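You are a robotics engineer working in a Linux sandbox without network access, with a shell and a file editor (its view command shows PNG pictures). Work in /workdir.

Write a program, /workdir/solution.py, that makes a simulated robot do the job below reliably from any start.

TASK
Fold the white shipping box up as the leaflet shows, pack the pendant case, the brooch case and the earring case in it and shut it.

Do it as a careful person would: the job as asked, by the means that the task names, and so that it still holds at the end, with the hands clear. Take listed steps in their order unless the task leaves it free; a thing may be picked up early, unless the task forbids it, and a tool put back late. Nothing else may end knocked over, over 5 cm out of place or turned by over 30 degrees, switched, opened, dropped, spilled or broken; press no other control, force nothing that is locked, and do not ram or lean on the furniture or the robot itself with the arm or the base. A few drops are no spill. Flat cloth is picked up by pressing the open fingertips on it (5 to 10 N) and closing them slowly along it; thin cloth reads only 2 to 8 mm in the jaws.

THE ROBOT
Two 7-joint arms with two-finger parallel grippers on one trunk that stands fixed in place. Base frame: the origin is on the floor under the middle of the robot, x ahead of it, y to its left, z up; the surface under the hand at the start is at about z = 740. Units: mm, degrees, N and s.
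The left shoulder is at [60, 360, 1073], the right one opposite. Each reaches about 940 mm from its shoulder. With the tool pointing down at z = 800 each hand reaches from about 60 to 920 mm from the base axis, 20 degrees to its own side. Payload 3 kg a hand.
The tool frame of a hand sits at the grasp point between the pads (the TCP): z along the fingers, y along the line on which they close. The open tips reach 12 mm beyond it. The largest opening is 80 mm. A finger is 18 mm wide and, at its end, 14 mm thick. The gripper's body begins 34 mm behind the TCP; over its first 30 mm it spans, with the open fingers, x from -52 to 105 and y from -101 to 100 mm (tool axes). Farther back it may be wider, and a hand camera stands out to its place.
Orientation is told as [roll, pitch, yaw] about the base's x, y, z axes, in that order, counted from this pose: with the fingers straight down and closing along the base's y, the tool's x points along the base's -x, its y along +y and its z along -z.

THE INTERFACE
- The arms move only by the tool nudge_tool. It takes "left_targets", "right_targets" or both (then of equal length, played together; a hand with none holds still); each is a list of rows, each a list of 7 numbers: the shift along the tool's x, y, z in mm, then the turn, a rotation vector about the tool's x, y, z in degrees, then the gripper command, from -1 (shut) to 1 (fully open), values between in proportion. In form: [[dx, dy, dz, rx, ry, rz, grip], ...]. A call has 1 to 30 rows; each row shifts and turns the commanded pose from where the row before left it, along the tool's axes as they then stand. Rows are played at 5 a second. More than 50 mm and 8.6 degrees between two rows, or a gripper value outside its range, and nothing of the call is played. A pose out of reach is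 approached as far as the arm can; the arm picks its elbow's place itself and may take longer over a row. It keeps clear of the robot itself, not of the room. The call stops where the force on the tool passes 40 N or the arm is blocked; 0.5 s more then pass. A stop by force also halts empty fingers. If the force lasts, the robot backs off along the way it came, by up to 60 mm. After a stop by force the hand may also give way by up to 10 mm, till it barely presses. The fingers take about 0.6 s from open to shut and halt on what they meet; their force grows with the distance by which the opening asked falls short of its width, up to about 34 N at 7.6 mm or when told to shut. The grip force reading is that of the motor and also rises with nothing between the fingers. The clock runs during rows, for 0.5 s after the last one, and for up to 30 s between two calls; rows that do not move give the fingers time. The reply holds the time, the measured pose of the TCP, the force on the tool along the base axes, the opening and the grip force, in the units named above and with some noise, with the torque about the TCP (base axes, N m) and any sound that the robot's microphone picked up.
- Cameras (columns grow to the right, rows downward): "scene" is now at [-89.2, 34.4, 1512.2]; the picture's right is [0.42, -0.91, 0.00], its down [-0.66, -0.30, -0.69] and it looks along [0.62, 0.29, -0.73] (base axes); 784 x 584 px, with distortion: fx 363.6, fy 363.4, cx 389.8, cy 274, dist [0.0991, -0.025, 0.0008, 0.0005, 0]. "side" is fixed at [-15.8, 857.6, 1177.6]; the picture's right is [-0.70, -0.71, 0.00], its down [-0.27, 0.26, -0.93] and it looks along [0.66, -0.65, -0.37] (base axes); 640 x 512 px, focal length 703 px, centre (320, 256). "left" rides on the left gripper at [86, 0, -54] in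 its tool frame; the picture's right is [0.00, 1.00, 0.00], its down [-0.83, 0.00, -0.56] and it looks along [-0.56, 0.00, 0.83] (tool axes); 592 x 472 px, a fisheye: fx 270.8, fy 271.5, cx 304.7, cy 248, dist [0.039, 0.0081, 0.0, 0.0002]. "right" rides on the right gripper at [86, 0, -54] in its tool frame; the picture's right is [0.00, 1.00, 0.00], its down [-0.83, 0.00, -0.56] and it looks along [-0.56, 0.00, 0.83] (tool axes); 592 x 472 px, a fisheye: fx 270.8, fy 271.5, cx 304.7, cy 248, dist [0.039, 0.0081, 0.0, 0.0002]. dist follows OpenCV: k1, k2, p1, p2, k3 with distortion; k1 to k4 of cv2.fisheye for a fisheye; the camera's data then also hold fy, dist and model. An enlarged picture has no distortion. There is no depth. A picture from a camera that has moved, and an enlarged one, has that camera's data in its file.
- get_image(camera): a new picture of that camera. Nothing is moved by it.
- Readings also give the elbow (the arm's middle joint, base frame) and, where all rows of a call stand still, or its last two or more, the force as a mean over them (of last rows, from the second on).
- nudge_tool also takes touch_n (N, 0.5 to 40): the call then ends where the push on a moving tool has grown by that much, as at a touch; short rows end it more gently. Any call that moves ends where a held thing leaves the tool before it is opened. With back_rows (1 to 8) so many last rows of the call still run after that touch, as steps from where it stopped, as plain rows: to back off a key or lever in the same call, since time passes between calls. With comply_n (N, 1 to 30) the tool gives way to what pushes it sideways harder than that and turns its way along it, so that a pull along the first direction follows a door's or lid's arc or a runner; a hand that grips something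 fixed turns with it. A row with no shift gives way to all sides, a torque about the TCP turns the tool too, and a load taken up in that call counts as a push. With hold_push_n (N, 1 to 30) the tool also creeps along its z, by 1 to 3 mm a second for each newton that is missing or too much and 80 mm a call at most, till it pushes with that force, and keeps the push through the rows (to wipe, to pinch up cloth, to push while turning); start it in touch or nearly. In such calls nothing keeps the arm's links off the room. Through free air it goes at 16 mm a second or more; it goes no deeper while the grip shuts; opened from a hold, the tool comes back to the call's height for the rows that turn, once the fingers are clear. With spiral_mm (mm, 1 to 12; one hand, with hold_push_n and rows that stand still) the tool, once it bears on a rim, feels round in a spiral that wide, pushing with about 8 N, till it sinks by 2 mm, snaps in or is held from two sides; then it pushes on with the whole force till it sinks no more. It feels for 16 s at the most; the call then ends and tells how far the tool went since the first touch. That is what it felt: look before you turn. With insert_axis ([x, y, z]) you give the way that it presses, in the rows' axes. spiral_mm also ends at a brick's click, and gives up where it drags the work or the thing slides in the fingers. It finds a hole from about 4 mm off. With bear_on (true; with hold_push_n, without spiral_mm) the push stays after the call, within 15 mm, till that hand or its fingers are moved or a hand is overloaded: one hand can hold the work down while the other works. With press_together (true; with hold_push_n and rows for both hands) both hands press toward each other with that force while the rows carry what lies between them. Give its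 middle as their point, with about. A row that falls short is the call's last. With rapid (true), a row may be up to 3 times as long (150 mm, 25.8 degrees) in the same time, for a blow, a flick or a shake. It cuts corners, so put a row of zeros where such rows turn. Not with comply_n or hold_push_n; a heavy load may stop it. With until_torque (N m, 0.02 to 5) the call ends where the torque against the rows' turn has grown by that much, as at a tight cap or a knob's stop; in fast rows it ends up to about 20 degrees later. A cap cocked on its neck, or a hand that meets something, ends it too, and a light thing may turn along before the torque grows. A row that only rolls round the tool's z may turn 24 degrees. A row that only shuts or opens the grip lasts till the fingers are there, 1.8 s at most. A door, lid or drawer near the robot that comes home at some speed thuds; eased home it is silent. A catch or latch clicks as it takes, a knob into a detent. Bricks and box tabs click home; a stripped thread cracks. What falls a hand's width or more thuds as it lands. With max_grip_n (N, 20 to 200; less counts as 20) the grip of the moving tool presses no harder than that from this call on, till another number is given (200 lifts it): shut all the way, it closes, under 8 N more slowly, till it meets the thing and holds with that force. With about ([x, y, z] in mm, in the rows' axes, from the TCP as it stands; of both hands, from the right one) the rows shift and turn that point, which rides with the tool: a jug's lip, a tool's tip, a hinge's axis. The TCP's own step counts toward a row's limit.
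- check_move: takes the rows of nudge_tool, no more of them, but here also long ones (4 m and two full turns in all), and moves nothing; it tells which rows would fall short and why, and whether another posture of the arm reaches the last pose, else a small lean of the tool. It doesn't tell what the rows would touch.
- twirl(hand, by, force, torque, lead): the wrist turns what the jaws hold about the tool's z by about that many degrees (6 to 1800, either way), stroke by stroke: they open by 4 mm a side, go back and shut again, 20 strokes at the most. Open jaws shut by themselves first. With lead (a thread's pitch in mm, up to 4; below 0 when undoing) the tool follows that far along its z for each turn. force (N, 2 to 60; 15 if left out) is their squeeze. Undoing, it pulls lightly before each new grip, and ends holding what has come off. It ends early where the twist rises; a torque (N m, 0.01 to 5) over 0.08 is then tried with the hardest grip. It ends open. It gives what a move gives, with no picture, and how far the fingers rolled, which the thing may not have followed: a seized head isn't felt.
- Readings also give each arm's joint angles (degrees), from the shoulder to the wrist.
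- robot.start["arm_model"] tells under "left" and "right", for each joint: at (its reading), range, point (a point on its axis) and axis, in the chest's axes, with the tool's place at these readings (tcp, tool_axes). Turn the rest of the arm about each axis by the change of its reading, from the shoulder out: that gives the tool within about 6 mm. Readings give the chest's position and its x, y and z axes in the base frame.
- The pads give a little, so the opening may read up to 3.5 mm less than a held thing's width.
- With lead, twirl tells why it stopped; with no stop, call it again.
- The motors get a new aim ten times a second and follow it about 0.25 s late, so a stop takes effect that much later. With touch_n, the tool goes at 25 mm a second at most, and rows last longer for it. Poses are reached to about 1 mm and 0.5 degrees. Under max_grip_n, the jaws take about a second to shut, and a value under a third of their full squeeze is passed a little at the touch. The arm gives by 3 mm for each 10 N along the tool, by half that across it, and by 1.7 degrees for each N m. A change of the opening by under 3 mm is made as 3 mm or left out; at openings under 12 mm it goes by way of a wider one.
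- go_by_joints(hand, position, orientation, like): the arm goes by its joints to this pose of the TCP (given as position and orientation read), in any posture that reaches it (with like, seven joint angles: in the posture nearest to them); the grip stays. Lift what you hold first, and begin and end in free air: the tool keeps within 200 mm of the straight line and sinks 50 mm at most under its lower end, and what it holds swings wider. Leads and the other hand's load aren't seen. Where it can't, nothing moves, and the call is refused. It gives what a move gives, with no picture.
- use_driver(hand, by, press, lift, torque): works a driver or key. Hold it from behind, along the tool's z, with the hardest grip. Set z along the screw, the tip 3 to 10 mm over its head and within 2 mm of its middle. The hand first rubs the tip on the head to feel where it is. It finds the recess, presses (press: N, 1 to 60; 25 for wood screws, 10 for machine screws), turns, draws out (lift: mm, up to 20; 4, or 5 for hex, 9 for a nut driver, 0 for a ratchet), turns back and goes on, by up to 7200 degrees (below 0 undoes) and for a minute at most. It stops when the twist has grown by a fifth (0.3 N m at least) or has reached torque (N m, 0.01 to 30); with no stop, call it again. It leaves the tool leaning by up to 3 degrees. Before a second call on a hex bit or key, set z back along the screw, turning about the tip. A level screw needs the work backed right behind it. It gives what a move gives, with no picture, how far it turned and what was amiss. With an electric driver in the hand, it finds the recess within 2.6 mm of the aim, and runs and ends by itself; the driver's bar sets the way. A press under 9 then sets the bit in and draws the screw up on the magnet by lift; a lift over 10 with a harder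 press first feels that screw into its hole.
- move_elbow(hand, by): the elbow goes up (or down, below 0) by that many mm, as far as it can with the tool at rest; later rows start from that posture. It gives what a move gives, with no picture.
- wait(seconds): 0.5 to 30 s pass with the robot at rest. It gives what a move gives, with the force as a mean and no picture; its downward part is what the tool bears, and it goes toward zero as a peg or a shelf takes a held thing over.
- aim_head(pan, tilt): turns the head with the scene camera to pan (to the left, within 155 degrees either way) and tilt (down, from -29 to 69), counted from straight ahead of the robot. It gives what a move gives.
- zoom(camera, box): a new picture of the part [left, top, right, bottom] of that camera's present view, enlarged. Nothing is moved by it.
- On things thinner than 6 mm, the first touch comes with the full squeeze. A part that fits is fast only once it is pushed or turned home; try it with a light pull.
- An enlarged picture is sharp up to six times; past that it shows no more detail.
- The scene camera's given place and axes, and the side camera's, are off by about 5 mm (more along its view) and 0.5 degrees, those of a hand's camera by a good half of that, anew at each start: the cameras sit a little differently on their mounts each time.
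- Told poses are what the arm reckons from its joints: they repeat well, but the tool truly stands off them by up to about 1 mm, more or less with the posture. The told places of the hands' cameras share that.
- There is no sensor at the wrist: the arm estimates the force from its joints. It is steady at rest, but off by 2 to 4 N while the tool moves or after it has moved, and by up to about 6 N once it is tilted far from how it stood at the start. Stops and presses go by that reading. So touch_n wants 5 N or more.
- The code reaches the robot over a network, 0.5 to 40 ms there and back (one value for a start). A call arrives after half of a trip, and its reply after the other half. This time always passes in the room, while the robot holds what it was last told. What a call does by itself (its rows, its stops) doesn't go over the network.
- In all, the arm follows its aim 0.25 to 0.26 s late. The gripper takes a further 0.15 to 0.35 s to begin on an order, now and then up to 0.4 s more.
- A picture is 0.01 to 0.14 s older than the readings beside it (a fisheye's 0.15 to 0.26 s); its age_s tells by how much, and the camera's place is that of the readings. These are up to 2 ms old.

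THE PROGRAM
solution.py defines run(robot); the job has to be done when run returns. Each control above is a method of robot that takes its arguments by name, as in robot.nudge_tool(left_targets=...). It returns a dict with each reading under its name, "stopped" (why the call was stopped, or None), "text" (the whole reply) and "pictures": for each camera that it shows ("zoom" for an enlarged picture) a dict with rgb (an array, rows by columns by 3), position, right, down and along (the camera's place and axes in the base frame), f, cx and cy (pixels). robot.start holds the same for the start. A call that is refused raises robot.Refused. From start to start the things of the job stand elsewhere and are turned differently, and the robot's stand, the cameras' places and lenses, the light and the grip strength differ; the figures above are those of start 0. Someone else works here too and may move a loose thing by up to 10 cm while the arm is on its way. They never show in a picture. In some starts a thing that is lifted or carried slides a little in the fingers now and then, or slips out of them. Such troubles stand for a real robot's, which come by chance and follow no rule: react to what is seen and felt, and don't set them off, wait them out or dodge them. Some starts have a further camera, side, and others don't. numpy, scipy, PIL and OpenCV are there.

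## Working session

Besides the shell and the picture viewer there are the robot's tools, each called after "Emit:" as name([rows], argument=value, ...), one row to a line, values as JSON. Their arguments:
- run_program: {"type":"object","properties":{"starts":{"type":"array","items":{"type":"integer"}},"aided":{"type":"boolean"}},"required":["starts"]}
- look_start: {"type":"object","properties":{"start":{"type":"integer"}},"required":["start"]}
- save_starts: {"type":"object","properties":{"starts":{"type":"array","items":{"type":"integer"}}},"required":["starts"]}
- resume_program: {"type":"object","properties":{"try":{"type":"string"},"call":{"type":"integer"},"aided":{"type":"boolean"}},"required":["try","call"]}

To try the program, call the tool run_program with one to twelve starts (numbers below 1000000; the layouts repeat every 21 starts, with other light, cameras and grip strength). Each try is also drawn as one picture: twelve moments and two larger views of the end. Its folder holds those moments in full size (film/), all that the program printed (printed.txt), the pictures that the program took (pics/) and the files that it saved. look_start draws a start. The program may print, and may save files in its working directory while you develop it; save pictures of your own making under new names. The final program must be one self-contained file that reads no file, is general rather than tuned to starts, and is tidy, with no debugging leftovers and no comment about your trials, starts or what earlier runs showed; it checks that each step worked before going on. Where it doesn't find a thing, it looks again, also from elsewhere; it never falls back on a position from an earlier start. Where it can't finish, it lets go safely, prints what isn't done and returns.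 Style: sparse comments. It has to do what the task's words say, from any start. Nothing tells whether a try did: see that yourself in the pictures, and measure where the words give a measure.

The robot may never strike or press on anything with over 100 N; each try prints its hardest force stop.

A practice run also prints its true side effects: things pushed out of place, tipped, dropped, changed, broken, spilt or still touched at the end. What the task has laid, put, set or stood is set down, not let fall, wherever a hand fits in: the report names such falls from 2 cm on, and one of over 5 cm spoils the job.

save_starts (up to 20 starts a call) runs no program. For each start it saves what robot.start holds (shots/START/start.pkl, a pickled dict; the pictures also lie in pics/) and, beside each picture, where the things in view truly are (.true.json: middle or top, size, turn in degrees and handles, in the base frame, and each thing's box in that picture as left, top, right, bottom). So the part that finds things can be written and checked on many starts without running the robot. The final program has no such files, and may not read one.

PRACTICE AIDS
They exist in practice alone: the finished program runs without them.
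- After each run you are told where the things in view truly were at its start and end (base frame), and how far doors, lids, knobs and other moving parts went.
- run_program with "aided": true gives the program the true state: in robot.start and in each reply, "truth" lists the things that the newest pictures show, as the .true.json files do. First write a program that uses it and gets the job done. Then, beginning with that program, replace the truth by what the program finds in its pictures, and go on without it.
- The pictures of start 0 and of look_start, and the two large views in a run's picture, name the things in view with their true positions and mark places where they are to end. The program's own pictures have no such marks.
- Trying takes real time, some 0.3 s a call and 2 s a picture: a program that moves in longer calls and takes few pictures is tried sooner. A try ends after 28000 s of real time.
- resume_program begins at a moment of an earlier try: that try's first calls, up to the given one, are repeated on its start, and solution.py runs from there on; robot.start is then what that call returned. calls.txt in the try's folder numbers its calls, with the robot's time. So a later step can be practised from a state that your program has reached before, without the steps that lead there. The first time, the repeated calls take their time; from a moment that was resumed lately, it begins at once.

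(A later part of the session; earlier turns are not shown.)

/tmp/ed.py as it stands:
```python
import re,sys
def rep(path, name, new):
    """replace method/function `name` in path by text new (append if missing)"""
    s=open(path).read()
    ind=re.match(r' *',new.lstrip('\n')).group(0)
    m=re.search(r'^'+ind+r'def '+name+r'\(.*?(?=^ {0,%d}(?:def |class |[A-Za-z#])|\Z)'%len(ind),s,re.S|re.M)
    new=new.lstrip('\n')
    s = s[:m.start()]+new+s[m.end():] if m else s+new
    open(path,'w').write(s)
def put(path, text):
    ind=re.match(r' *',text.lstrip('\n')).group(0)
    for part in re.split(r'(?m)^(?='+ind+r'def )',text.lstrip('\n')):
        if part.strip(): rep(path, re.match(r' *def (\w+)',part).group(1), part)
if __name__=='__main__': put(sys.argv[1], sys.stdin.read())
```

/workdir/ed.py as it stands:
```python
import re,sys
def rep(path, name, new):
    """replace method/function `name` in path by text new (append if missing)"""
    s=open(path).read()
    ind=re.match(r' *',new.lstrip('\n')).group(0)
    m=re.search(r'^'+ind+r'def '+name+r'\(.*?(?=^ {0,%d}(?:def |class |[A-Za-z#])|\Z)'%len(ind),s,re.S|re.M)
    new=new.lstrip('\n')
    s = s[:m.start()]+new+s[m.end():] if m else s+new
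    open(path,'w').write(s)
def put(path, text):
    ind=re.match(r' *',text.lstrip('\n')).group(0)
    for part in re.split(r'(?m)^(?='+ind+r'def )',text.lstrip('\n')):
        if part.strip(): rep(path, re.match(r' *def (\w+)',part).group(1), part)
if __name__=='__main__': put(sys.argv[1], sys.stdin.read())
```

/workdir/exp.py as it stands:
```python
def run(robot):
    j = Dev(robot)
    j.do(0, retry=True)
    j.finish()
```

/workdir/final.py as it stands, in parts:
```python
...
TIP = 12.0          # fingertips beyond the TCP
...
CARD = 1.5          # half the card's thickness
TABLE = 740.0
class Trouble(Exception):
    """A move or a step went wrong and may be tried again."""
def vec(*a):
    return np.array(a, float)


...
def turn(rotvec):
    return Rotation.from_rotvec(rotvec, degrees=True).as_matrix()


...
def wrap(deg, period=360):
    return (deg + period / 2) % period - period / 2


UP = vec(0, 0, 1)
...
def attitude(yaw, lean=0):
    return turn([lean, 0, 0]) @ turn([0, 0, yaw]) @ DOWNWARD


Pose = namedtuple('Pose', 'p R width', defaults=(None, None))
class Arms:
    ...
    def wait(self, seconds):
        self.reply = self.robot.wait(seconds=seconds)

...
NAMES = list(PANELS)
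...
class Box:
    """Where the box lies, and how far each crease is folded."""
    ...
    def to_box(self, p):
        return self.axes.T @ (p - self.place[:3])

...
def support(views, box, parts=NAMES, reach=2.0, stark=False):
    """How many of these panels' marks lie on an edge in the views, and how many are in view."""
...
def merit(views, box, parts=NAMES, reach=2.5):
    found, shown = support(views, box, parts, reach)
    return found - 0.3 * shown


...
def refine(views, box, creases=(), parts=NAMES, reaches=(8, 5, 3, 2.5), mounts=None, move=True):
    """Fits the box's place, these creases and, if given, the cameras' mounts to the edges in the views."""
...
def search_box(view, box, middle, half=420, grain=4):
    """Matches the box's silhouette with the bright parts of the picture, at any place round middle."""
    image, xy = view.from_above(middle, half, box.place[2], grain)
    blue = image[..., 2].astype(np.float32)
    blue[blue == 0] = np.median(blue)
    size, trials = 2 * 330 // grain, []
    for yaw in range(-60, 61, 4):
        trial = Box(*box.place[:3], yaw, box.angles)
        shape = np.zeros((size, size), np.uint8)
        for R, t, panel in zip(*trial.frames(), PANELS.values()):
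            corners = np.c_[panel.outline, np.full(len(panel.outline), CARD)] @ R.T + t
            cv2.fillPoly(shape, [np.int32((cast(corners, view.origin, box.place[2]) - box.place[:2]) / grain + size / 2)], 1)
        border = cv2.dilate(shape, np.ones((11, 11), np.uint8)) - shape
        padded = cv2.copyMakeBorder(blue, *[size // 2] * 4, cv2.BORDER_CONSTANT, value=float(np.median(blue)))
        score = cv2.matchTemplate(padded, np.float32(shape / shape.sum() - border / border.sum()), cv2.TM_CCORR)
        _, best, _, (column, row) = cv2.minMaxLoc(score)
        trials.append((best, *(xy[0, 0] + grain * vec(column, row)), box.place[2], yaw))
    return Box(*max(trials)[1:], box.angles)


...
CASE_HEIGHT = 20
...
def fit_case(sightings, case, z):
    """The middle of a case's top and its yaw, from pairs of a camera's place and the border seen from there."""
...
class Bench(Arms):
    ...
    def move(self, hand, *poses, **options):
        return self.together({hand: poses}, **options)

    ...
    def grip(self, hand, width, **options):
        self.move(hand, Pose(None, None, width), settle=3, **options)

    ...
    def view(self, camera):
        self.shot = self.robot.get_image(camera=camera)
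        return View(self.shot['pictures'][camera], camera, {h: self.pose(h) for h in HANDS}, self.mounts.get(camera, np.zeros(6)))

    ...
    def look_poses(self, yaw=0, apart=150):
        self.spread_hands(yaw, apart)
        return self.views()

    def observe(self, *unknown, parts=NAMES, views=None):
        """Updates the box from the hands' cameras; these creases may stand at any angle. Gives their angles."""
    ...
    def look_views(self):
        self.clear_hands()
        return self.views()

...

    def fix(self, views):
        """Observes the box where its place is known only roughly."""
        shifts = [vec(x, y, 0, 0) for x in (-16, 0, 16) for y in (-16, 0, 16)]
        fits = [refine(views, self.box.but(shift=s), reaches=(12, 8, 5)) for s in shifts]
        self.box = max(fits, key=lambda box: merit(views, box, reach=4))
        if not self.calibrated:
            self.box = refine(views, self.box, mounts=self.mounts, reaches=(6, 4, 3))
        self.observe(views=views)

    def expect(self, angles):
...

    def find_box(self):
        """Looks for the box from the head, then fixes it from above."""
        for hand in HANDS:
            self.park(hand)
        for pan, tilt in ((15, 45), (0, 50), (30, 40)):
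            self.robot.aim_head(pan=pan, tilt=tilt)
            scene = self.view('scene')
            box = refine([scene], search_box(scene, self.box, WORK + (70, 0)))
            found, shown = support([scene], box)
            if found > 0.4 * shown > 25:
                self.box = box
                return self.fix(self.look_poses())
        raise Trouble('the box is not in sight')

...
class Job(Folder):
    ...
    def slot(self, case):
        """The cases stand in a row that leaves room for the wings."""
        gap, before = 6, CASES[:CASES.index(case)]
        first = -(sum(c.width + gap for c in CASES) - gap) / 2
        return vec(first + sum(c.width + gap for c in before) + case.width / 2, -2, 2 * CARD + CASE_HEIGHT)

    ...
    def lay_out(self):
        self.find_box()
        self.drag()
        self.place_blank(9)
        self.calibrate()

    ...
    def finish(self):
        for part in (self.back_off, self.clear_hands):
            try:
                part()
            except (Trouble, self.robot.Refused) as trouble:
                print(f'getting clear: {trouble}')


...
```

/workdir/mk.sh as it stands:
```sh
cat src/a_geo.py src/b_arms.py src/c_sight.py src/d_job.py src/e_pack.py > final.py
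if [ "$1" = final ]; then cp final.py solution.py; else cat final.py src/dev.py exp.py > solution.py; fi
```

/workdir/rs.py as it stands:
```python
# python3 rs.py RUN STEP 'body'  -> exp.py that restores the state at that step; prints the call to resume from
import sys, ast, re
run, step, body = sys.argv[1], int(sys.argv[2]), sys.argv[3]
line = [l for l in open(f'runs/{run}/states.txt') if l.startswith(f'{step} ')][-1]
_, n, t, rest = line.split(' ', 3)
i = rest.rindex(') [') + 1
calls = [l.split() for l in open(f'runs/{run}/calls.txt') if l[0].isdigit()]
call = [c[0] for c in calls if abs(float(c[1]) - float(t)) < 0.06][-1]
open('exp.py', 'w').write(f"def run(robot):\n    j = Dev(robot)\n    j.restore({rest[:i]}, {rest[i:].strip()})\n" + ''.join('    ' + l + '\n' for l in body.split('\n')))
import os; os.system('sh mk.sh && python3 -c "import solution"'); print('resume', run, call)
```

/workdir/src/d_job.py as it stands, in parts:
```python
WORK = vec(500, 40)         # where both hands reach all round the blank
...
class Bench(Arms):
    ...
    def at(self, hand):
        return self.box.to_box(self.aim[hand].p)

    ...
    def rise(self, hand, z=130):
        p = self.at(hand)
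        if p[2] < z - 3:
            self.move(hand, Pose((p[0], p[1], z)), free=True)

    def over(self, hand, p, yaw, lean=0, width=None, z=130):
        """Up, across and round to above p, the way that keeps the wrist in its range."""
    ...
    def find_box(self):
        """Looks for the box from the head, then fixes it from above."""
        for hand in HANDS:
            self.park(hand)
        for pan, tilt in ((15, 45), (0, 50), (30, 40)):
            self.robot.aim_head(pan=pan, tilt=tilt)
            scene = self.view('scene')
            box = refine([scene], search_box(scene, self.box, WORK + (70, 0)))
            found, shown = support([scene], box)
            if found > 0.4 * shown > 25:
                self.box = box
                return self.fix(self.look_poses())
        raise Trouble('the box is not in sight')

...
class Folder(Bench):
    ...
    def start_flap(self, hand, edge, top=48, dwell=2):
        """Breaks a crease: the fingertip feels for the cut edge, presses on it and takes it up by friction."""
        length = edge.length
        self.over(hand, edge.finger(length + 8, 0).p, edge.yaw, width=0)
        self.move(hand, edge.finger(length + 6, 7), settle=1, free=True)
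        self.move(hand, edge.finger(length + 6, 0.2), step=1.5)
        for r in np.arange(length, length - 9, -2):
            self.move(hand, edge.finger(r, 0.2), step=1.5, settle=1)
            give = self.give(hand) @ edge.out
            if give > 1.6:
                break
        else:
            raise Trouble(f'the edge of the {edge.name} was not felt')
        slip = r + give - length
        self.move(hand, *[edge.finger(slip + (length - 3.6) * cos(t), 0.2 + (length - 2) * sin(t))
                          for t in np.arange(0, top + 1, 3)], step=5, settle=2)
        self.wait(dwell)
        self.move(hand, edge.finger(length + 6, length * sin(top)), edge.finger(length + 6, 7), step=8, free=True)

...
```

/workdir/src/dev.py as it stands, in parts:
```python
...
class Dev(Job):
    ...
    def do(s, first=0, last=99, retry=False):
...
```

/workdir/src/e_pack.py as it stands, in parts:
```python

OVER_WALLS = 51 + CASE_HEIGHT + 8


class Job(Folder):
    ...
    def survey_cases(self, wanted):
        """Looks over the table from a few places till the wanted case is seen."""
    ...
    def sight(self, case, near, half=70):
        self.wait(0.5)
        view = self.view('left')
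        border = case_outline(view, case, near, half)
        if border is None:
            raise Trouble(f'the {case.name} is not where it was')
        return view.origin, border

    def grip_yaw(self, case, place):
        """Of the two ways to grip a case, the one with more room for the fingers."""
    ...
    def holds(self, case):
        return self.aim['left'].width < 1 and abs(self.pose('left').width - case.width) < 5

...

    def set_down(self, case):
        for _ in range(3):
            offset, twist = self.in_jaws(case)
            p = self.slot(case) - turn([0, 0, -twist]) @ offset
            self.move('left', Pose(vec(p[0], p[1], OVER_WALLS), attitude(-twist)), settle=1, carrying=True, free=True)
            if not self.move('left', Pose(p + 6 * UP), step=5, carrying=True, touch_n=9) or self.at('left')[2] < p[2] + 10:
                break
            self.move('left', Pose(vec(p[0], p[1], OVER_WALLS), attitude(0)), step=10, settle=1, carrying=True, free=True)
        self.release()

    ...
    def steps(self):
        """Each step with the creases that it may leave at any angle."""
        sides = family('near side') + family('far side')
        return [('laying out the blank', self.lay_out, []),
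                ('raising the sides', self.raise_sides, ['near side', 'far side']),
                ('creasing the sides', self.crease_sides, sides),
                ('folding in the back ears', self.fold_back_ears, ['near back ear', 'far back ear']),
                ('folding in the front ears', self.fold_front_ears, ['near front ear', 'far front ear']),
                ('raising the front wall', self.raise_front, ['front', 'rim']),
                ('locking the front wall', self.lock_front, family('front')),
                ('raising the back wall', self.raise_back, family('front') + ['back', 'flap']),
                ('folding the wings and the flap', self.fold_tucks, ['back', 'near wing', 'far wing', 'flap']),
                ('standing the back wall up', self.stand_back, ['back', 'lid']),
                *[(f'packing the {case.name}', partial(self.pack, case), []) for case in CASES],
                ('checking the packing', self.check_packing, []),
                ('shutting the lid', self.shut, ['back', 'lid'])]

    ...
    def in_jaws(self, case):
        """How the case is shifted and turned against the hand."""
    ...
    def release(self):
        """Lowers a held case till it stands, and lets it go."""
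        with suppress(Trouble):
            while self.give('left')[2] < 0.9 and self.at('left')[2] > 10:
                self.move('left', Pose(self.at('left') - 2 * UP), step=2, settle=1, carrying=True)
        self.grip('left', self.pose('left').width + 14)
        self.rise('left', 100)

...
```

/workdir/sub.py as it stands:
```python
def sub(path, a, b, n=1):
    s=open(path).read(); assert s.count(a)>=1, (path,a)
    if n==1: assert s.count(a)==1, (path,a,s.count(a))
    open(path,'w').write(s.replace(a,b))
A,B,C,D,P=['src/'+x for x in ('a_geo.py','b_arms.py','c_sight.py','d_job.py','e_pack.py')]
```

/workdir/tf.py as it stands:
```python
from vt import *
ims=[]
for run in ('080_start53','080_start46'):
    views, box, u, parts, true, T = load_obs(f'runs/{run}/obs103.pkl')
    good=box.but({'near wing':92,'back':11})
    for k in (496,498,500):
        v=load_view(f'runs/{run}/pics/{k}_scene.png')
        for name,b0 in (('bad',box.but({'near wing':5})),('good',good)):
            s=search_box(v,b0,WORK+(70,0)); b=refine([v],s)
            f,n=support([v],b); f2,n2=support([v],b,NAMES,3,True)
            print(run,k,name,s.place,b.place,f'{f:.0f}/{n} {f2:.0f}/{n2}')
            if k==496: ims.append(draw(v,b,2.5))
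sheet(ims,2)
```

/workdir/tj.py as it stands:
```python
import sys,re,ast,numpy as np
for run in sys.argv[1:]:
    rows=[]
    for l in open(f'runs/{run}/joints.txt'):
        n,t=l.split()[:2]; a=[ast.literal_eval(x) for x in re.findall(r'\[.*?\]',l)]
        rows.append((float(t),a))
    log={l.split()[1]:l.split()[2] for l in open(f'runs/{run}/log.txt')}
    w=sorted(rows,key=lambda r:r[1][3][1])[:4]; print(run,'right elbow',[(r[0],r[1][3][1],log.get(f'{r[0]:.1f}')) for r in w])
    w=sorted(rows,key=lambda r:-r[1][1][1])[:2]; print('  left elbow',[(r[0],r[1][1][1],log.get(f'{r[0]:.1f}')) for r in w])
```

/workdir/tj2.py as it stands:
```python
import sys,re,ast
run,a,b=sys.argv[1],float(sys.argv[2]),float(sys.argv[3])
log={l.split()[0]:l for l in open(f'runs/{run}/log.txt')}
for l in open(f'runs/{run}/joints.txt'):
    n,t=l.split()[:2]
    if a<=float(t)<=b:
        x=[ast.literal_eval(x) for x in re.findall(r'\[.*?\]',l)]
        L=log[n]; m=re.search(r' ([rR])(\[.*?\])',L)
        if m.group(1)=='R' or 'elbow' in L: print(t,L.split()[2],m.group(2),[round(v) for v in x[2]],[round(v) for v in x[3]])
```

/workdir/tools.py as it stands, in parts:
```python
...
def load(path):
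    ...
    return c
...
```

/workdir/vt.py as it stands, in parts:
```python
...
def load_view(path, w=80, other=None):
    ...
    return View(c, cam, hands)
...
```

View /workdir/v/a.png

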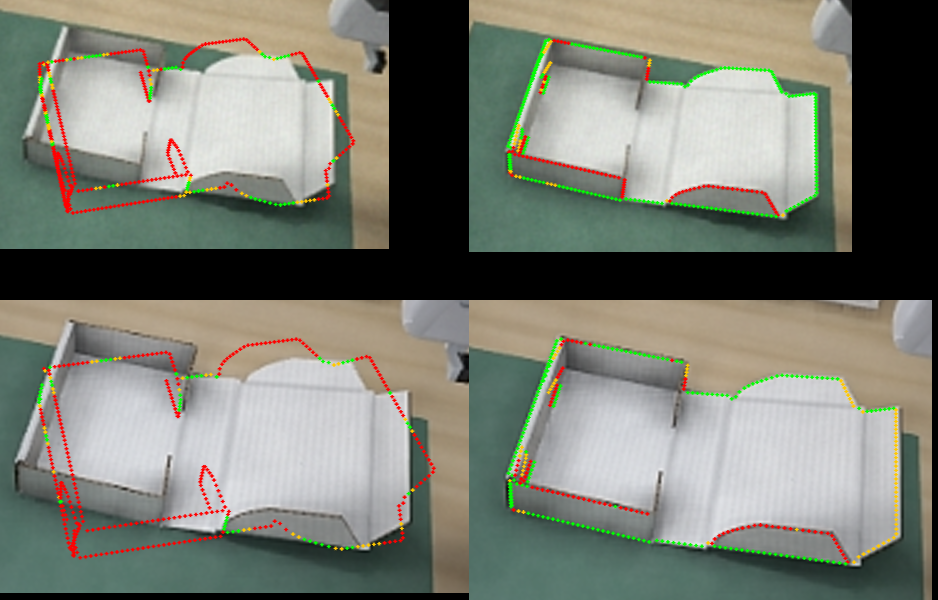

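```bash
cd /workdir; python3 - <<'E'
from sub import *
sub(C,"    return Box(*max(trials)[1:], box.angles)\n","""    fits = [refine([view], Box(*trial[1:], box.angles)) for trial in sorted(trials)[-14:]]
    return max(fits, key=lambda fit: merit([view], fit))
""")
sub(C,'''"""Matches the box's silhouette with the bright parts of the picture, at any place round middle."""''','''"""Matches the box's silhouette with the bright parts of the picture round middle; the edges pick the best match."""''')
sub(D,"""            box = refine([scene], search_box(scene, self.box, WORK + (70, 0)))
            found, shown = support([scene], box)
            if found > 0.4 * shown > 25:""","""            box = search_box(scene, self.box, WORK + (70, 0))
            found, shown = support([scene], box, NAMES, 3, stark=True)
            if found > 0.45 * shown > 25:""")
E
python3 ed.py src/d_job.py <<'E'
    def clear_hands(self):
        spots = [('right', -230), ('left', 170)]
        for hand, v in spots[::-1] if self.at('left')[1] < 0 else spots:
            self.rise(hand, 240 if hand == 'right' else 130)
            self.over(hand, (-10, v), 0, z=240)

E
sed -i 's/self.move(hand, edge.finger(r, 0.2), step=1.5, settle=1)/self.move(hand, edge.finger(r, 0.2), step=1, settle=1)/' src/d_job.py
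sh mk.sh; time python3 tf.py; cat > tf2.py <<'E'
from vt import *
import glob,time
for p in sorted(glob.glob('runs/080_start*/pics/004_scene.png')):
    v=load_view(p); t=time.time(); b=search_box(v,Box(*WORK,TABLE,0),WORK+(70,0)); f,n=support([v],b,NAMES,3,True); print(p[5:16],b.place,f'{f:.0f}/{n}',round(time.time()-t,1))
E
python3 tf2.py
```

```text
080_start53 496 bad [517.49 115.82 740.4    1.58] [517.61 115.8  740.4    1.46] 184/344 200/332
080_start53 496 good [516.89 115.66 740.4   -0.09] [516.71 115.65 740.4   -0.01] 250/367 264/325
080_start53 498 bad [515.38 113.04 740.4    1.42] [515.92 112.98 740.4    0.99] 171/335 191/323
080_start53 498 good [513.83 112.84 740.4    0.2 ] [513.77 112.84 740.4    0.22] 241/359 252/317
080_start53 500 bad [516.79 115.84 740.4    5.5 ] [518.7  119.   740.4    1.42] 160/328 182/323
080_start53 500 good [517.78 118.19 740.4    0.05] [517.71 118.18 740.4    0.08] 250/368 263/326
080_start46 496 bad [510.38 116.14 740.63   0.98] [510.62 116.39 740.63   0.47] 161/344 179/333
080_start46 496 good [510.13 115.07 740.63  -0.3 ] [510.05 115.05 740.63  -0.28] 241/360 254/319
080_start46 498 bad [510.7  115.74 740.63   0.29] [510.74 115.53 740.63   0.11] 165/333 181/321
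080_start46 498 good [509.96 115.09 740.63  -0.12] [510.25 114.87 740.63  -0.24] 246/357 253/315
080_start46 500 bad [510.61 115.47 740.63   0.23] [510.54 115.4  740.63   0.31] 151/334 163/324
080_start46 500 good [509.8  114.59 740.63  -0.38] [509.8  114.59 740.63  -0.38] 223/369 249/328
080_start43 [684.27 127.37 740.    -0.52] 348/394 0.5
080_start45 [675.15 124.13 740.     0.31] 354/394 0.4
080_start46 [628.09 117.51 740.    -0.01] 361/394 0.5
080_start47 [672.11 119.47 740.     0.09] 362/394 0.5
080_start49 [679.37 115.35 740.    -0.13] 340/394 0.5
080_start51 [629.33 120.22 740.     0.21] 366/394 0.5
080_start52 [629.61 125.98 740.     0.22] 336/394 0.5
080_start53 [684.4  119.64 740.     0.36] 347/394 0.5
real	0m7.607s
user	0m7.594s
sys	0m0.121s
```

```bash
cd /workdir; python3 - <<'E'
from sub import *
sub(D,"def fix(self, views):","def fix(self, views, *unknown):")
sub(D,"        self.observe(views=views)\n","        self.observe(*unknown, views=views)\n")
sub(D,"def find_box(self):","def find_box(self, *unknown):")
sub(D,"return self.fix(self.look_poses())","return self.fix(self.look_views(), *unknown)")
sub(P,"""            self.find_box()
            self.observe(*creases)
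""","""            self.find_box(*creases)
""")
E
python3 rs.py 080_start46 7 "j.clicks = 2
j.do(7, 9, retry=True)
j.finish()"
```

```text
resume 080_start46 272
```

Emit:
resume_program(try="080_start46", call=272, aided=true)

```text
start 46: the program ran to its end; ended at 806 s after 199 calls; force stops 0; side effects: none; picture: runs/081_start46/film.png
truly, at the start (base frame, mm): white shipping box middle [620.0, 120.0, 741.0], turned -180.0 degrees; pendant case middle [630.0, 396.0, 756.0], turned 47.0 degrees; white shipping box inside top [620.0, 118.0, 743.0], turned -180.0 degrees; brooch case middle [563.0, 448.0, 756.0], turned 53.0 degrees; earring case middle [497.0, 498.0, 756.0], turned 58.0 degrees; order board middle [563.0, 448.0, 743.0], turned 53.0 degrees; white shipping box right front ear middle [499.0, 217.0, 741.0], turned to -0.0 degrees (shut 90.0, open 0.0); white shipping box right back ear middle [500.0, 24.0, 741.0], turned to 0.0 degrees (shut 90.0, open 0.0); white shipping box right side middle [499.0, 120.0, 741.0], turned to 0.0 degrees (shut 90.0, open 0.0); white shipping box inner wall middle [620.0, 270.0, 741.0], turned to 0.0 degrees (shut 90.0, open 0.0); white shipping box right lid wing middle [510.0, -70.0, 741.0], turned to 0.0 degrees (shut 90.0, open 0.0); white shipping box wall top middle [620.0, 243.0, 741.0], turned to -0.0 degrees (shut 90.0, open 0.0); white shipping box front wall middle [620.0, 215.0, 741.0], turned to -0.0 degrees (shut 90.0, open 0.0); white shipping box back wall middle [620.0, 24.0, 741.0], turned to -0.0 degrees (shut 90.0, open 0.0); white shipping box lid middle [620.0, -67.0, 741.0], turned to 0.0 degrees (shut 90.0, open 0.0); white shipping box lid flap middle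 [620.0, -153.0, 741.0], turned to 0.0 degrees (shut 90.0, open 0.0)
truly, at the end (base frame, mm): white shipping box middle [502.0, 117.0, 741.0], turned 180.0 degrees; pendant case middle [630.0, 396.0, 756.0], turned 47.0 degrees; white shipping box inside top [502.0, 116.0, 743.0], turned 180.0 degrees; brooch case middle [563.0, 448.0, 756.0], turned 53.0 degrees; earring case middle [497.0, 498.0, 756.0], turned 58.0 degrees; white shipping box lid flap middle [502.0, -82.0, 883.0], turned to 63.1 degrees (shut 90.0, open 0.0); white shipping box lid middle [502.0, -39.0, 819.0], turned to 0.0 degrees (shut 90.0, open 0.0); white shipping box right lid wing middle [412.0, -29.0, 834.0], turned to 97.3 degrees (shut 90.0, open 0.0); white shipping box left lid wing middle [593.0, -29.0, 834.0], turned to 93.6 degrees (shut 90.0, open 0.0); white shipping box wall top middle [502.0, 186.0, 790.0], turned to 80.2 degrees (shut 90.0, open 0.0); white shipping box front wall middle [502.0, 189.0, 766.0], turned to 89.5 degrees (shut 90.0, open 0.0); white shipping box inner wall middle [502.0, 182.0, 767.0], turned to 98.8 degrees (shut 90.0, open 0.0); white shipping box right front ear middle [434.0, 186.0, 766.0], turned to 89.6 degrees (shut 90.0, open 0.0); white shipping box left front ear middle [570.0, 186.0, 766.0], turned to 89.6 degrees (shut 90.0, open 0.0); white shipping box back wall middle [502.0, 28.0, 758.0], turned to 42.5 degrees (shut 90.0, open 0.0); white shipping box right back ear middle [432.0, 50.0, 766.0], turned to 92.7 degrees (shut 90.0, open 0.0)
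truly, parts that move: white shipping box right front ear turns from 90 (shut) to 0 (open) degrees: -0 at the start, -20.3 to 140.4 on the way, 89.6 at the end; white shipping box right back ear turns from 90 (shut) to 0 (open) degrees: 0 at the start, -20.7 to 156.9 on the way, 92.7 at the end; white shipping box right side turns from 90 (shut) to 0 (open) degrees: 0 at the start, 0 to 145.1 on the way, 88.8 at the end; white shipping box inner wall turns from 90 (shut) to 0 (open) degrees: 0 at the start, 0 to 109.2 on the way, 98.8 at the end; white shipping box right lid wing turns from 90 (shut) to 0 (open) degrees: 0 at the start, 0 to 162.4 on the way, 97.3 at the end; white shipping box wall top turns from 90 (shut) to 0 (open) degrees: -0 at the start, -0.2 to 97.5 on the way, 80.2 at the end; white shipping box front wall turns from 90 (shut) to 0 (open) degrees: -0 at the start, -0 to 91 on the way, 89.5 at the end; white shipping box back wall turns from 90 (shut) to 0 (open) degrees: -0 at the start, -1.1 to 44.8 on the way, 42.5 at the end
```

```bash
cd /workdir; cat runs/081_start46/printed.txt; grep -A3 "== 9" runs/081_start46/out.txt | cut -c1-130;  python3 tj.py 081_start46 | head -1; python3 tj2.py 081_start46 0 900 | grep -B1 -A1 "go_by" | cut -c1-110 | head -30;  python3 tj2.py 081_start46 755 900 | grep swing; grep -h "swing_back\|o1.*ba=" runs/080_start43/log.txt | cut -c1-120 | tail -5; grep -h -A3 "== 9" runs/080_start*/out.txt | grep -o "ba=[0-9/]* li.*" | tr '\n' ';'
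```

```text
== 9 standing the back wall up t=755.6
  766 o38 [500.7 115.4  -0. ] e[-0.3 -0.6 -0. ] 376/546 s0.89/334
  804 o40 [501.9 116.6   0.1] e[-0.1 -0.4  0.1] 453/712 s0.82/382 ba=43/42 li=0/0 ffe=83/90
081_start46 right elbow [(560.1, -362.9, 'bend:4'), (759.4, -361.0, 'over:6'), (538.6, -357.0, 'start_flap:5'), (551.7, -355.1, 'start_flap:6')]
561.2 rise:3 [-58.3 -311.5 110.2] [-27, 6, 48, 154, -13, 22, 32] [169, -347, 1381]
569.3 tuck_elbow:go_by_joints [-57.9 -311.9 109.9] [20, 4, 3, 154, -1, 22, 24] [157, -320, 1382]
571.0 over:6 [-31.4 -313.6 109.9] [12, 9, 5, 145, 39, 36, 23] [187, -325, 1372]
--
759.4 over:6 [0.4 -304.3 111 ] [-13, 15, 24, 140, 65, 40, 37] [219, -361, 1358]
761.0 tuck_elbow:go_by_joints [0.1 -304.2 111 ] [18, 14, -6, 140, 71, 46, 34] [212, -321, 1360]
761.7 over:1 [0.5 -304 109.5] [17, 14, -6, 140, 77, 47, 35] [214, -322, 1359]
770.5 swing_back:5 [-0.3 -305.3 16.6] [15, 30, -4, 134, 86, 46, 23] [282, -306, 1306]
773.9 swing_back:14 [-0.6 -245.8 37.3] [19, 28, 0, 133, 89, 42, 27] [267, -288, 1315]
780.4 swing_back:30 [-0.6 -58.9 163.7] [31, 19, 9, 124, 82, 31, 57] [209, -255, 1344]
793.0 swing_back:18 [-0.1 -300.2 112.9] [16, 14, -5, 140, 76, 47, 36] [212, -323, 1360]
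353 598.2 swing_back:16 l[1.7 72.8 65.7]F[0 1 25]w79.9g0 R[-0.6 -300 112.6]F[-0 0 2]w0.0g23 
437 747.5 swing_back:5 l[0.3 72.8 65.4]F[-4 2 26]w79.6g0 R[-0.4 -304.8 16.5]F[-0 1 1]w0.0g23 
438 750.8 swing_back:14 l[0.4 72.8 65.4]F[-4 2 26]w79.6g0 R[-0.3 -245.7 37.4]F[0 -0 -0]w0.0g24 
439 757.3 swing_back:30 l[1.1 73.7 65.8]F[-2 3 25]w79.6g0 R[-0.3 -59.2 163.8]F[-1 -0 -0]w0.0g24 
441 769.9 swing_back:18 l[2.1 73 65.6]F[1 2 24]w79.9g0 R[0.2 -300.2 112.6]F[0 2 1]w0.0g24 
ba=46/44 li=-1/0 ffe=84/90;ba=45/44 li=-0/0;ba=46/43 li=7/0 fw=103/93;ba=45/43 li=-1/0;ba=44/44 li=1/0 ffe=83/90;ba=43/42 li=-0/-0 ffe=84/90;ba=44/43 li=0/0 ffe=83/90;ba=45/44 li=1/0 ffe=83/90;ba=44/43 li=-0/0;ba=45/43 li=-0/0 nfe=85/90;
```

```bash
cd /workdir; cat > drop.txt <<'E'
drops = {'pendant case': (125, 52), 'brooch case': (62, 79), 'earring case': (15, 79)}
real = j.carry
def carry(case):
    if case.name not in drops: return real(case)
    v, z = drops.pop(case.name); s, p = j.slot(case), j.at('left')
    way = [Pose(vec(p[0], p[1], 52)), Pose(vec(s[0], 125, 52), attitude(0))]
    if z > 52: way += [Pose(vec(s[0], 120, z)), Pose(vec(s[0], v, z))]
    j.move('left', *way, step=25); j.grip('left', 80); j.wait(1); j.grip('left', 0); j.truth = {}; j.view('left'); j.view('right')
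    t = j.truth.get(case.name); print('  dropped', case.name, t and (j.box.to_box(vec(*t['centre'])), t['yaw'], t['tilt']))
    raise Trouble('dropped')
j.carry = carry
j.clicks = 2
j.do(10, 14, retry=True)
j.finish()
E
python3 rs.py 081_start46 10 "$(cat drop.txt)"
```

```text
resume 081_start46 469
```

Emit:
resume_program(try="081_start46", call=469, aided=true)

```text
start 46: the program ran to its end; ended at 1006 s after 183 calls; force stops 0; side effects: order brooch was dropped, not set down; brooch case was let fall 5 cm into its place; picture: runs/082_start46/film.png
truly, at the start (base frame, mm): white shipping box middle [620.0, 120.0, 741.0], turned -180.0 degrees; pendant case middle [630.0, 396.0, 756.0], turned 47.0 degrees; white shipping box inside top [620.0, 118.0, 743.0], turned -180.0 degrees; brooch case middle [563.0, 448.0, 756.0], turned 53.0 degrees; earring case middle [497.0, 498.0, 756.0], turned 58.0 degrees; order board middle [563.0, 448.0, 743.0], turned 53.0 degrees; white shipping box right front ear middle [499.0, 217.0, 741.0], turned to -0.0 degrees (shut 90.0, open 0.0); white shipping box right back ear middle [500.0, 24.0, 741.0], turned to 0.0 degrees (shut 90.0, open 0.0); white shipping box right side middle [499.0, 120.0, 741.0], turned to 0.0 degrees (shut 90.0, open 0.0); white shipping box inner wall middle [620.0, 270.0, 741.0], turned to 0.0 degrees (shut 90.0, open 0.0); white shipping box right lid wing middle [510.0, -70.0, 741.0], turned to 0.0 degrees (shut 90.0, open 0.0); white shipping box wall top middle [620.0, 243.0, 741.0], turned to -0.0 degrees (shut 90.0, open 0.0); white shipping box front wall middle [620.0, 215.0, 741.0], turned to -0.0 degrees (shut 90.0, open 0.0); white shipping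 box back wall middle [620.0, 24.0, 741.0], turned to -0.0 degrees (shut 90.0, open 0.0); white shipping box lid middle [620.0, -67.0, 741.0], turned to 0.0 degrees (shut 90.0, open 0.0); white shipping box lid flap middle [620.0, -153.0, 741.0], turned to 0.0 degrees (shut 90.0, open 0.0)
truly, at the end (base frame, mm): white shipping box middle [502.0, 111.0, 741.0], turned -179.0 degrees; pendant case middle [448.0, 107.0, 753.0], turned 90.0 degrees; white shipping box inside top [502.0, 110.0, 743.0], turned -179.0 degrees; brooch case middle [508.0, 128.0, 753.0], turned -89.0 degrees; earring case middle [497.0, 498.0, 756.0], turned 58.0 degrees; white shipping box lid flap middle [505.0, -90.0, 881.0], turned to 63.1 degrees (shut 90.0, open 0.0); white shipping box lid middle [505.0, -46.0, 818.0], turned to -0.1 degrees (shut 90.0, open 0.0); white shipping box right lid wing middle [415.0, -37.0, 833.0], turned to 97.3 degrees (shut 90.0, open 0.0); white shipping box left lid wing middle [595.0, -35.0, 833.0], turned to 93.6 degrees (shut 90.0, open 0.0); white shipping box wall top middle [502.0, 180.0, 790.0], turned to 80.3 degrees (shut 90.0, open 0.0); white shipping box front wall middle [501.0, 183.0, 766.0], turned to 89.5 degrees (shut 90.0, open 0.0); white shipping box inner wall middle [502.0, 176.0, 767.0], turned to 98.7 degrees (shut 90.0, open 0.0); white shipping box right front ear middle [434.0, 179.0, 766.0], turned to 89.6 degrees (shut 90.0, open 0.0); white shipping box back wall middle [504.0, 22.0, 758.0], turned to 41.8 degrees (shut 90.0, open 0.0); white shipping box right back ear middle [433.0, 43.0, 766.0], turned to 92.6 degrees (shut 90.0, open 0.0); white shipping box left back ear middle [573.0, 45.0, 766.0], turned to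 91.6 degrees (shut 90.0, open 0.0)
truly, parts that move: white shipping box right front ear turns from 90 (shut) to 0 (open) degrees: -0 at the start, -0 to 89.6 on the way, 89.6 at the end; white shipping box right back ear turns from 90 (shut) to 0 (open) degrees: 0 at the start, 0 to 92.7 on the way, 92.6 at the end; white shipping box right side turns from 90 (shut) to 0 (open) degrees: 0 at the start, 0 to 88.9 on the way, 88.8 at the end; white shipping box inner wall turns from 90 (shut) to 0 (open) degrees: 0 at the start, 0 to 100.2 on the way, 98.7 at the end; white shipping box right lid wing turns from 90 (shut) to 0 (open) degrees: 0 at the start, 0 to 162.4 on the way, 97.3 at the end; white shipping box wall top turns from 90 (shut) to 0 (open) degrees: -0 at the start, -0 to 80.3 on the way, 80.3 at the end; white shipping box front wall turns from 90 (shut) to 0 (open) degrees: -0 at the start, -0 to 89.8 on the way, 89.5 at the end; white shipping box back wall turns from 90 (shut) to 0 (open) degrees: -0 at the start, -0.4 to 90.6 on the way, 41.8 at the end
  dropped pendant case (array([-52.6, 125.5,   9.4]), 90.0, 0)
packing the pendant case: dropped
  dropped brooch case (array([ 5.3, 16.5, 12.4]), -89.0, 180)
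packing the brooch case: dropped
packing the brooch case: the brooch case is not in sight
packing the brooch case: the brooch case is not in sight
packing the brooch case: the brooch case is not in sight
packing the brooch case: the brooch case is not in sight
packing the brooch case: the brooch case is not in sight
TROUBLE 1002.5 gave up
```

```bash
cd /workdir; sed -i "1s/.*/drops = {'pendant case': (30, 79), 'brooch case': (5, 79), 'earring case': (110, 79)}/" drop.txt; python3 rs.py 081_start46 10 "$(cat drop.txt)"
```

```text
resume 081_start46 469
```

Emit:
resume_program(try="081_start46", call=469, aided=true)

```text
start 46: the program ran to its end; ended at 954 s after 129 calls; force stops 5, the hardest at 66 N; side effects: order pendant was dropped, not set down; pendant case was let fall 5 cm into its place; picture: runs/083_start46/film.png
truly, at the start (base frame, mm): white shipping box middle [620.0, 120.0, 741.0], turned -180.0 degrees; pendant case middle [630.0, 396.0, 756.0], turned 47.0 degrees; white shipping box inside top [620.0, 118.0, 743.0], turned -180.0 degrees; brooch case middle [563.0, 448.0, 756.0], turned 53.0 degrees; earring case middle [497.0, 498.0, 756.0], turned 58.0 degrees; order board middle [563.0, 448.0, 743.0], turned 53.0 degrees; white shipping box right front ear middle [499.0, 217.0, 741.0], turned to -0.0 degrees (shut 90.0, open 0.0); white shipping box right back ear middle [500.0, 24.0, 741.0], turned to 0.0 degrees (shut 90.0, open 0.0); white shipping box right side middle [499.0, 120.0, 741.0], turned to 0.0 degrees (shut 90.0, open 0.0); white shipping box inner wall middle [620.0, 270.0, 741.0], turned to 0.0 degrees (shut 90.0, open 0.0); white shipping box right lid wing middle [510.0, -70.0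, 741.0], turned to 0.0 degrees (shut 90.0, open 0.0); white shipping box wall top middle [620.0, 243.0, 741.0], turned to -0.0 degrees (shut 90.0, open 0.0); white shipping box front wall middle [620.0, 215.0, 741.0], turned to -0.0 degrees (shut 90.0, open 0.0); white shipping box back wall middle [620.0, 24.0, 741.0], turned to -0.0 degrees (shut 90.0, open 0.0); white shipping box lid middle [620.0, -67.0, 741.0], turned to 0.0 degrees (shut 90.0, open 0.0); white shipping box lid flap middle [620.0, -153.0, 741.0], turned to 0.0 degrees (shut 90.0, open 0.0)
truly, at the end (base frame, mm): white shipping box middle [500.0, 116.0, 741.0], turned 179.0 degrees; pendant case middle [449.0, 147.0, 753.0], turned 89.0 degrees; white shipping box inside top [500.0, 114.0, 743.0], turned 179.0 degrees; brooch case middle [563.0, 448.0, 756.0], turned 53.0 degrees; earring case middle [497.0, 498.0, 756.0], turned 58.0 degrees; white shipping box lid flap middle [495.0, -88.0, 879.0], turned to 63.1 degrees (shut 90.0, open 0.0); white shipping box lid middle [496.0, -43.0, 816.0], turned to -0.2 degrees (shut 90.0, open 0.0); white shipping box right lid wing middle [406.0, -31.0, 832.0], turned to 97.3 degrees (shut 90.0, open 0.0); white shipping box left lid wing middle [587.0, -35.0, 832.0], turned to 93.5 degrees (shut 90.0, open 0.0); white shipping box wall top middle [501.0, 184.0, 790.0], turned to 80.2 degrees (shut 90.0, open 0.0); white shipping box front wall middle [501.0, 187.0, 766.0], turned to 89.5 degrees (shut 90.0, open 0.0); white shipping box inner wall middle [501.0, 180.0, 767.0], turned to 98.8 degrees (shut 90.0, open 0.0); white shipping box right front ear middle [434.0, 186.0, 766.0], turned to 89.6 degrees (shut 90.0, open 0.0); white shipping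 box back wall middle [497.0, 26.0, 757.0], turned to 40.9 degrees (shut 90.0, open 0.0); white shipping box right back ear middle [428.0, 50.0, 766.0], turned to 92.7 degrees (shut 90.0, open 0.0); white shipping box left back ear middle [568.0, 46.0, 766.0], turned to 91.6 degrees (shut 90.0, open 0.0)
truly, parts that move: white shipping box right front ear turns from 90 (shut) to 0 (open) degrees: -0 at the start, -0 to 89.6 on the way, 89.6 at the end; white shipping box right back ear turns from 90 (shut) to 0 (open) degrees: 0 at the start, 0 to 92.7 on the way, 92.7 at the end; white shipping box right side turns from 90 (shut) to 0 (open) degrees: 0 at the start, 0 to 88.9 on the way, 88.9 at the end; white shipping box inner wall turns from 90 (shut) to 0 (open) degrees: 0 at the start, 0 to 98.8 on the way, 98.8 at the end; white shipping box right lid wing turns from 90 (shut) to 0 (open) degrees: 0 at the start, 0 to 97.3 on the way, 97.3 at the end; white shipping box wall top turns from 90 (shut) to 0 (open) degrees: -0 at the start, -0 to 80.2 on the way, 80.2 at the end; white shipping box front wall turns from 90 (shut) to 0 (open) degrees: -0 at the start, -0 to 89.5 on the way, 89.5 at the end; white shipping box back wall turns from 90 (shut) to 0 (open) degrees: -0 at the start, -0 to 42.5 on the way, 40.9 at the end
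  dropped pendant case (array([-52.6,  30.8,  12.4]), 90.0, 0)
packing the pendant case: dropped
packing the pendant case: stopped in row 1 (left hand): the force on the tool passed its limit at 42 N (the readings are from after the stop); the commanded pose is now the measured one
packing the pendant case: stopped in row 1 (left hand): the force on the tool passed its limit at 52 N (the readings are from after the stop); the commanded pose is now the measured one
packing the pendant case: stopped in row 1 (left hand): the force on the tool passed its limit at 66 N (the readings are from after the stop); the commanded pose is now the measured one
packing the pendant case: stopped in row 1 (left hand): the force on the tool passed its limit at 42 N (the readings are from after the stop); the commanded pose is now the measured one
packing the pendant case: stopped in row 1 (left hand): the force on the tool passed its limit at 51 N (the readings are from after the stop); the commanded pose is now the measured one
TROUBLE 945.8 gave up
```

```bash
cd /workdir; grep -m1 -B7 "passed its limit" runs/083_start46/log.txt | grep -v wait: | cut -c1-140; grep " c[0-9]" runs/083_start46/out.txt | sed -n 4,6p; n=$(grep -m1 "passed its limit" runs/083_start46/log.txt | cut -d' ' -f2); ls runs/083_start46/ | head -30 | tr '\n' ' '
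```

```text
37 846.3 over:7 L[-22.2 12.5 229.8]F[0 2 1]w80.0g0 r[-52.5 -315.3 239.9]F[-0 -3 2]w79.7g0 
40 850.9 over:12 L[-51.6 31.1 152.8]F[2 2 4]w67.9g0 r[-52.4 -315.4 239.8]F[-0 -3 1]w79.7g0 
43 852.9 over:2 L[-51.9 30.6 71 ]F[1 0 3]w67.9g0 r[-52.5 -315.3 240 ]F[-0 -3 2]w79.7g0 
46 854.8 over:1 L[-52 27.7 60.9]F[1 -0 6]w67.9g0 r[-52.4 -315.5 239.9]F[0 -2 2]w79.7g0 stopped in row 1 (left hand): the force on the tool p
  852 c13 pe [450.1 147.5 762.6  90.2] e[ 0.1 -0.5 -0.4  0.2] tilt0
  854 c14 pe [450.  147.3 763.2   0.4] e[ 0.  -0.7  0.2  0.4] tilt0
  874 c18 pe [449.8 147.9 764.2  89.9] e[-0.2  0.9  1.2 -0.1] tilt0
calls.txt case002.pkl case003.pkl case004.pkl case013.pkl case014.pkl case018.pkl case019.pkl case024.pkl case025.pkl case029.pkl case030.pkl case035.pkl case036.pkl film film.png joints.txt log.txt obs006.pkl obs010.pkl obs016.pkl obs021.pkl obs027.pkl obs032.pkl out.txt pics printed.txt solution.py states.txt 
```

```bash
cd /workdir; cat > tk.py <<'E'
from vt import *
import glob
for run in sorted(glob.glob(sys.argv[1])):
    out=[]
    for f in sorted(glob.glob(run+'/case*.pkl')):
        pic,m,name,near,half,t,pose=pickle.load(open(f,'rb'))
        if t and t['centre'][2]>765:
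            d=vec(*t['centre'])+10*UP-pose[0]; out.append(f"{name[0]}{d.round().astype(int)}t{t['tilt']}".replace('[ ','['))
    print(run[5:],*out)
E
python3 tk.py 'runs/080_*'; python3 tk.py 'runs/078_*' | awk 'NF>1'
```

```text
080_start43 p[-2  0  0]t0 b[-1  0 -1]t0 e[0  0 -7]t1
080_start45 p[0  1 -2]t1 b[-1  0 -1]t0 e[-1  0 -1]t0
080_start46 p[0 0 0]t0 b[1  1 -1]t0 e[0  1 -1]t1
080_start47 p[0 0 0]t0 b[-1  0 -1]t0 e[-1  0 -1]t0
080_start48 p[-1  0  0]t0 b[-1  0 -1]t0 e[-2  0  0]t0
080_start49 p[0  0 -1]t0 b[0 -1  0]t0 e[0  0 -1]t0
080_start51 p[0  0 -1]t0 b[-1  0 -1]t0 e[-1  0  0]t0
080_start52 p[0  0 -1]t0 b[0 0 0]t0 e[0 0 0]t0
080_start53 p[0 0 0]t0 b[1 0 0]t0 e[0 0 0]t0
080_start54 p[-2  0  0]t1 b[0 0 0]t0 e[-2  0  0]t0
078_start23 p[0 0 0]t0 b[0 0 0]t0 e[-1  1  0]t0
078_start24 p[-1  0 -1]t0
078_start29 p[0 -1  0]t0 b[0  0 -1]t0 e[0 0 0]t0
078_start39 p[0 -1  0]t0 b[0 -1 -1]t0 e[-2 -1  0]t0
```

```bash
cd /workdir; python3 - <<'E'
from sub import *
sub(P,"OVER_WALLS = 51 + CASE_HEIGHT + 8\n","OVER_CASES = 54            # heights of the hand with a case in it\nOVER_WALLS = 80\n")
E
python3 ed.py src/e_pack.py <<'E'
    def slide(self, case):
        """Draws a case in the tray off the wall under a fingertip, so that the fingers get round it."""
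        p, tip = self.box.to_box(self.cases[case][:3]), 2 * CARD + CASE_HEIGHT + TIP
        self.over('left', p, -90, width=0)
        self.move('left', Pose((p[0], p[1], tip + 8)), step=5, touch_n=9)
        self.move('left', Pose((p[0], p[1], tip - 3)), step=1.5, settle=1)
        self.move('left', Pose((*self.slot(case)[:2], tip - 3)), step=2, settle=1)
        self.rise('left')

    def pick(self, case):
        if case not in self.cases:
            self.survey_cases(case)
        u, v, _ = self.box.to_box(self.cases[case][:3])
        if abs(u) < 97 and 8 < abs(v - self.slot(case)[1]) < 70:
            self.slide(case)
        place, opening, sightings = self.cases.pop(case), case.width + 14, []
        for height, half in ((130, 130), (50, 55), (22, 55)):
            p, yaw = self.box.to_box(place[:3]), self.grip_yaw(case, place)
            if height > 40:
                self.over('left', p, yaw, width=opening, z=p[2] + height)
            elif self.move('left', Pose(p + height * UP, attitude(yaw)), step=5, touch_n=9, free=True):
                raise Trouble(f'a finger met something beside the {case.name}')
            sightings.append(self.sight(case, place[:3], half))
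            before, place = place, fit_case(sightings[-1:], case, place[2])
            if len(sightings) > 1 and np.linalg.norm(place[:2] - before[:2]) > 9:
                raise Trouble(f'the {case.name} has moved')
            place = fit_case(sightings, case, place[2])
        p, yaw = self.box.to_box(place[:3]), yaw + wrap(place[3] - self.box.place[3] - yaw, 90)
        self.move('left', Pose(p + 20 * UP, attitude(yaw)), settle=1, free=True)
        if self.move('left', Pose(p - UP), step=5, settle=1, touch_n=9):
            raise Trouble(f'a finger met the {case.name}')
        self.move('left', Pose(None, None, 0), settle=6, max_grip_n=20)
        if not self.holds(case):
            self.grip('left', opening)
            raise Trouble(f'the {case.name} is not in the jaws')

    def carry(self, case):
        """Keeps the case low, except where it has to pass over a wall."""
        (u, v, _), p = self.slot(case), self.at('left')
        way = [Pose((p[0], p[1], OVER_CASES))]
        if p[1] > 125:
            way += [Pose((u, 125, OVER_CASES), attitude(0)), Pose((u, 120, OVER_WALLS)), Pose((u, v, OVER_WALLS))]
        elif abs(p[0]) > 97 or abs(p[1]) > 72:
            way += [Pose((p[0], p[1], OVER_WALLS), attitude(0)), Pose((u, v, OVER_WALLS))]
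        self.move('left', *way, Pose((u, v, OVER_CASES), attitude(0)), step=25, carrying=True, free=True)

    def set_down(self, case):
        for _ in range(3):
            offset, twist = self.in_jaws(case)
            p = self.slot(case) - turn([0, 0, -twist]) @ offset
            self.move('left', Pose((p[0], p[1], OVER_CASES), attitude(-twist)), settle=1, carrying=True, free=True)
            if not self.move('left', Pose(p + 6 * UP), step=5, carrying=True, touch_n=9) or self.at('left')[2] < p[2] + 10:
                break
            self.move('left', Pose((p[0], p[1], OVER_CASES), attitude(0)), step=10, settle=1, carrying=True, free=True)
        self.release()

E
python3 - <<'E'
import re
s=open('src/e_pack.py').read()
def cut(name):
    global s
    m=re.search(r'^    def '+name+r'\(.*?(?=^    def |^\n\ndef |^def )',s,re.S|re.M); s=s[:m.start()]+s[m.end():]; return m.group(0).rstrip('\n')+'\n\n'
def before(name,text):
    global s
    i=s.index('    def '+name+'('); s=s[:i]+text+s[i:]
i=s.index('    def slide('); sl=s[i:].rstrip('\n')+'\n\n'; s=s[:i]
before('pick',sl); before('set_down',cut('in_jaws')+cut('release')); before('pack',cut('in_slot')); before('shut',cut('check_packing'))
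open('src/e_pack.py','w').write(s.rstrip('\n')+'\n')
E
grep -n "def " src/e_pack.py | sed 's/ *def //' | cut -d'(' -f1 | tr '\n' ' '; python3 rs.py 081_start46 10 "$(cat drop.txt)"
```

```text
11:__init__ 16:slot 22:survey_cases 37:sight 45:grip_yaw 52:room 60:holds 63:slide 72:pick 99:carry 109:in_jaws 118:release 126:set_down 136:in_slot 142:pack 154:check_packing 160:shut 162:on_lid 168:rising 171:falling 175:corner 178:on_flap 206:lay_out 212:steps 229:back_off 247:recover 257:attempt 268:finish 276:run resume 081_start46 469
```

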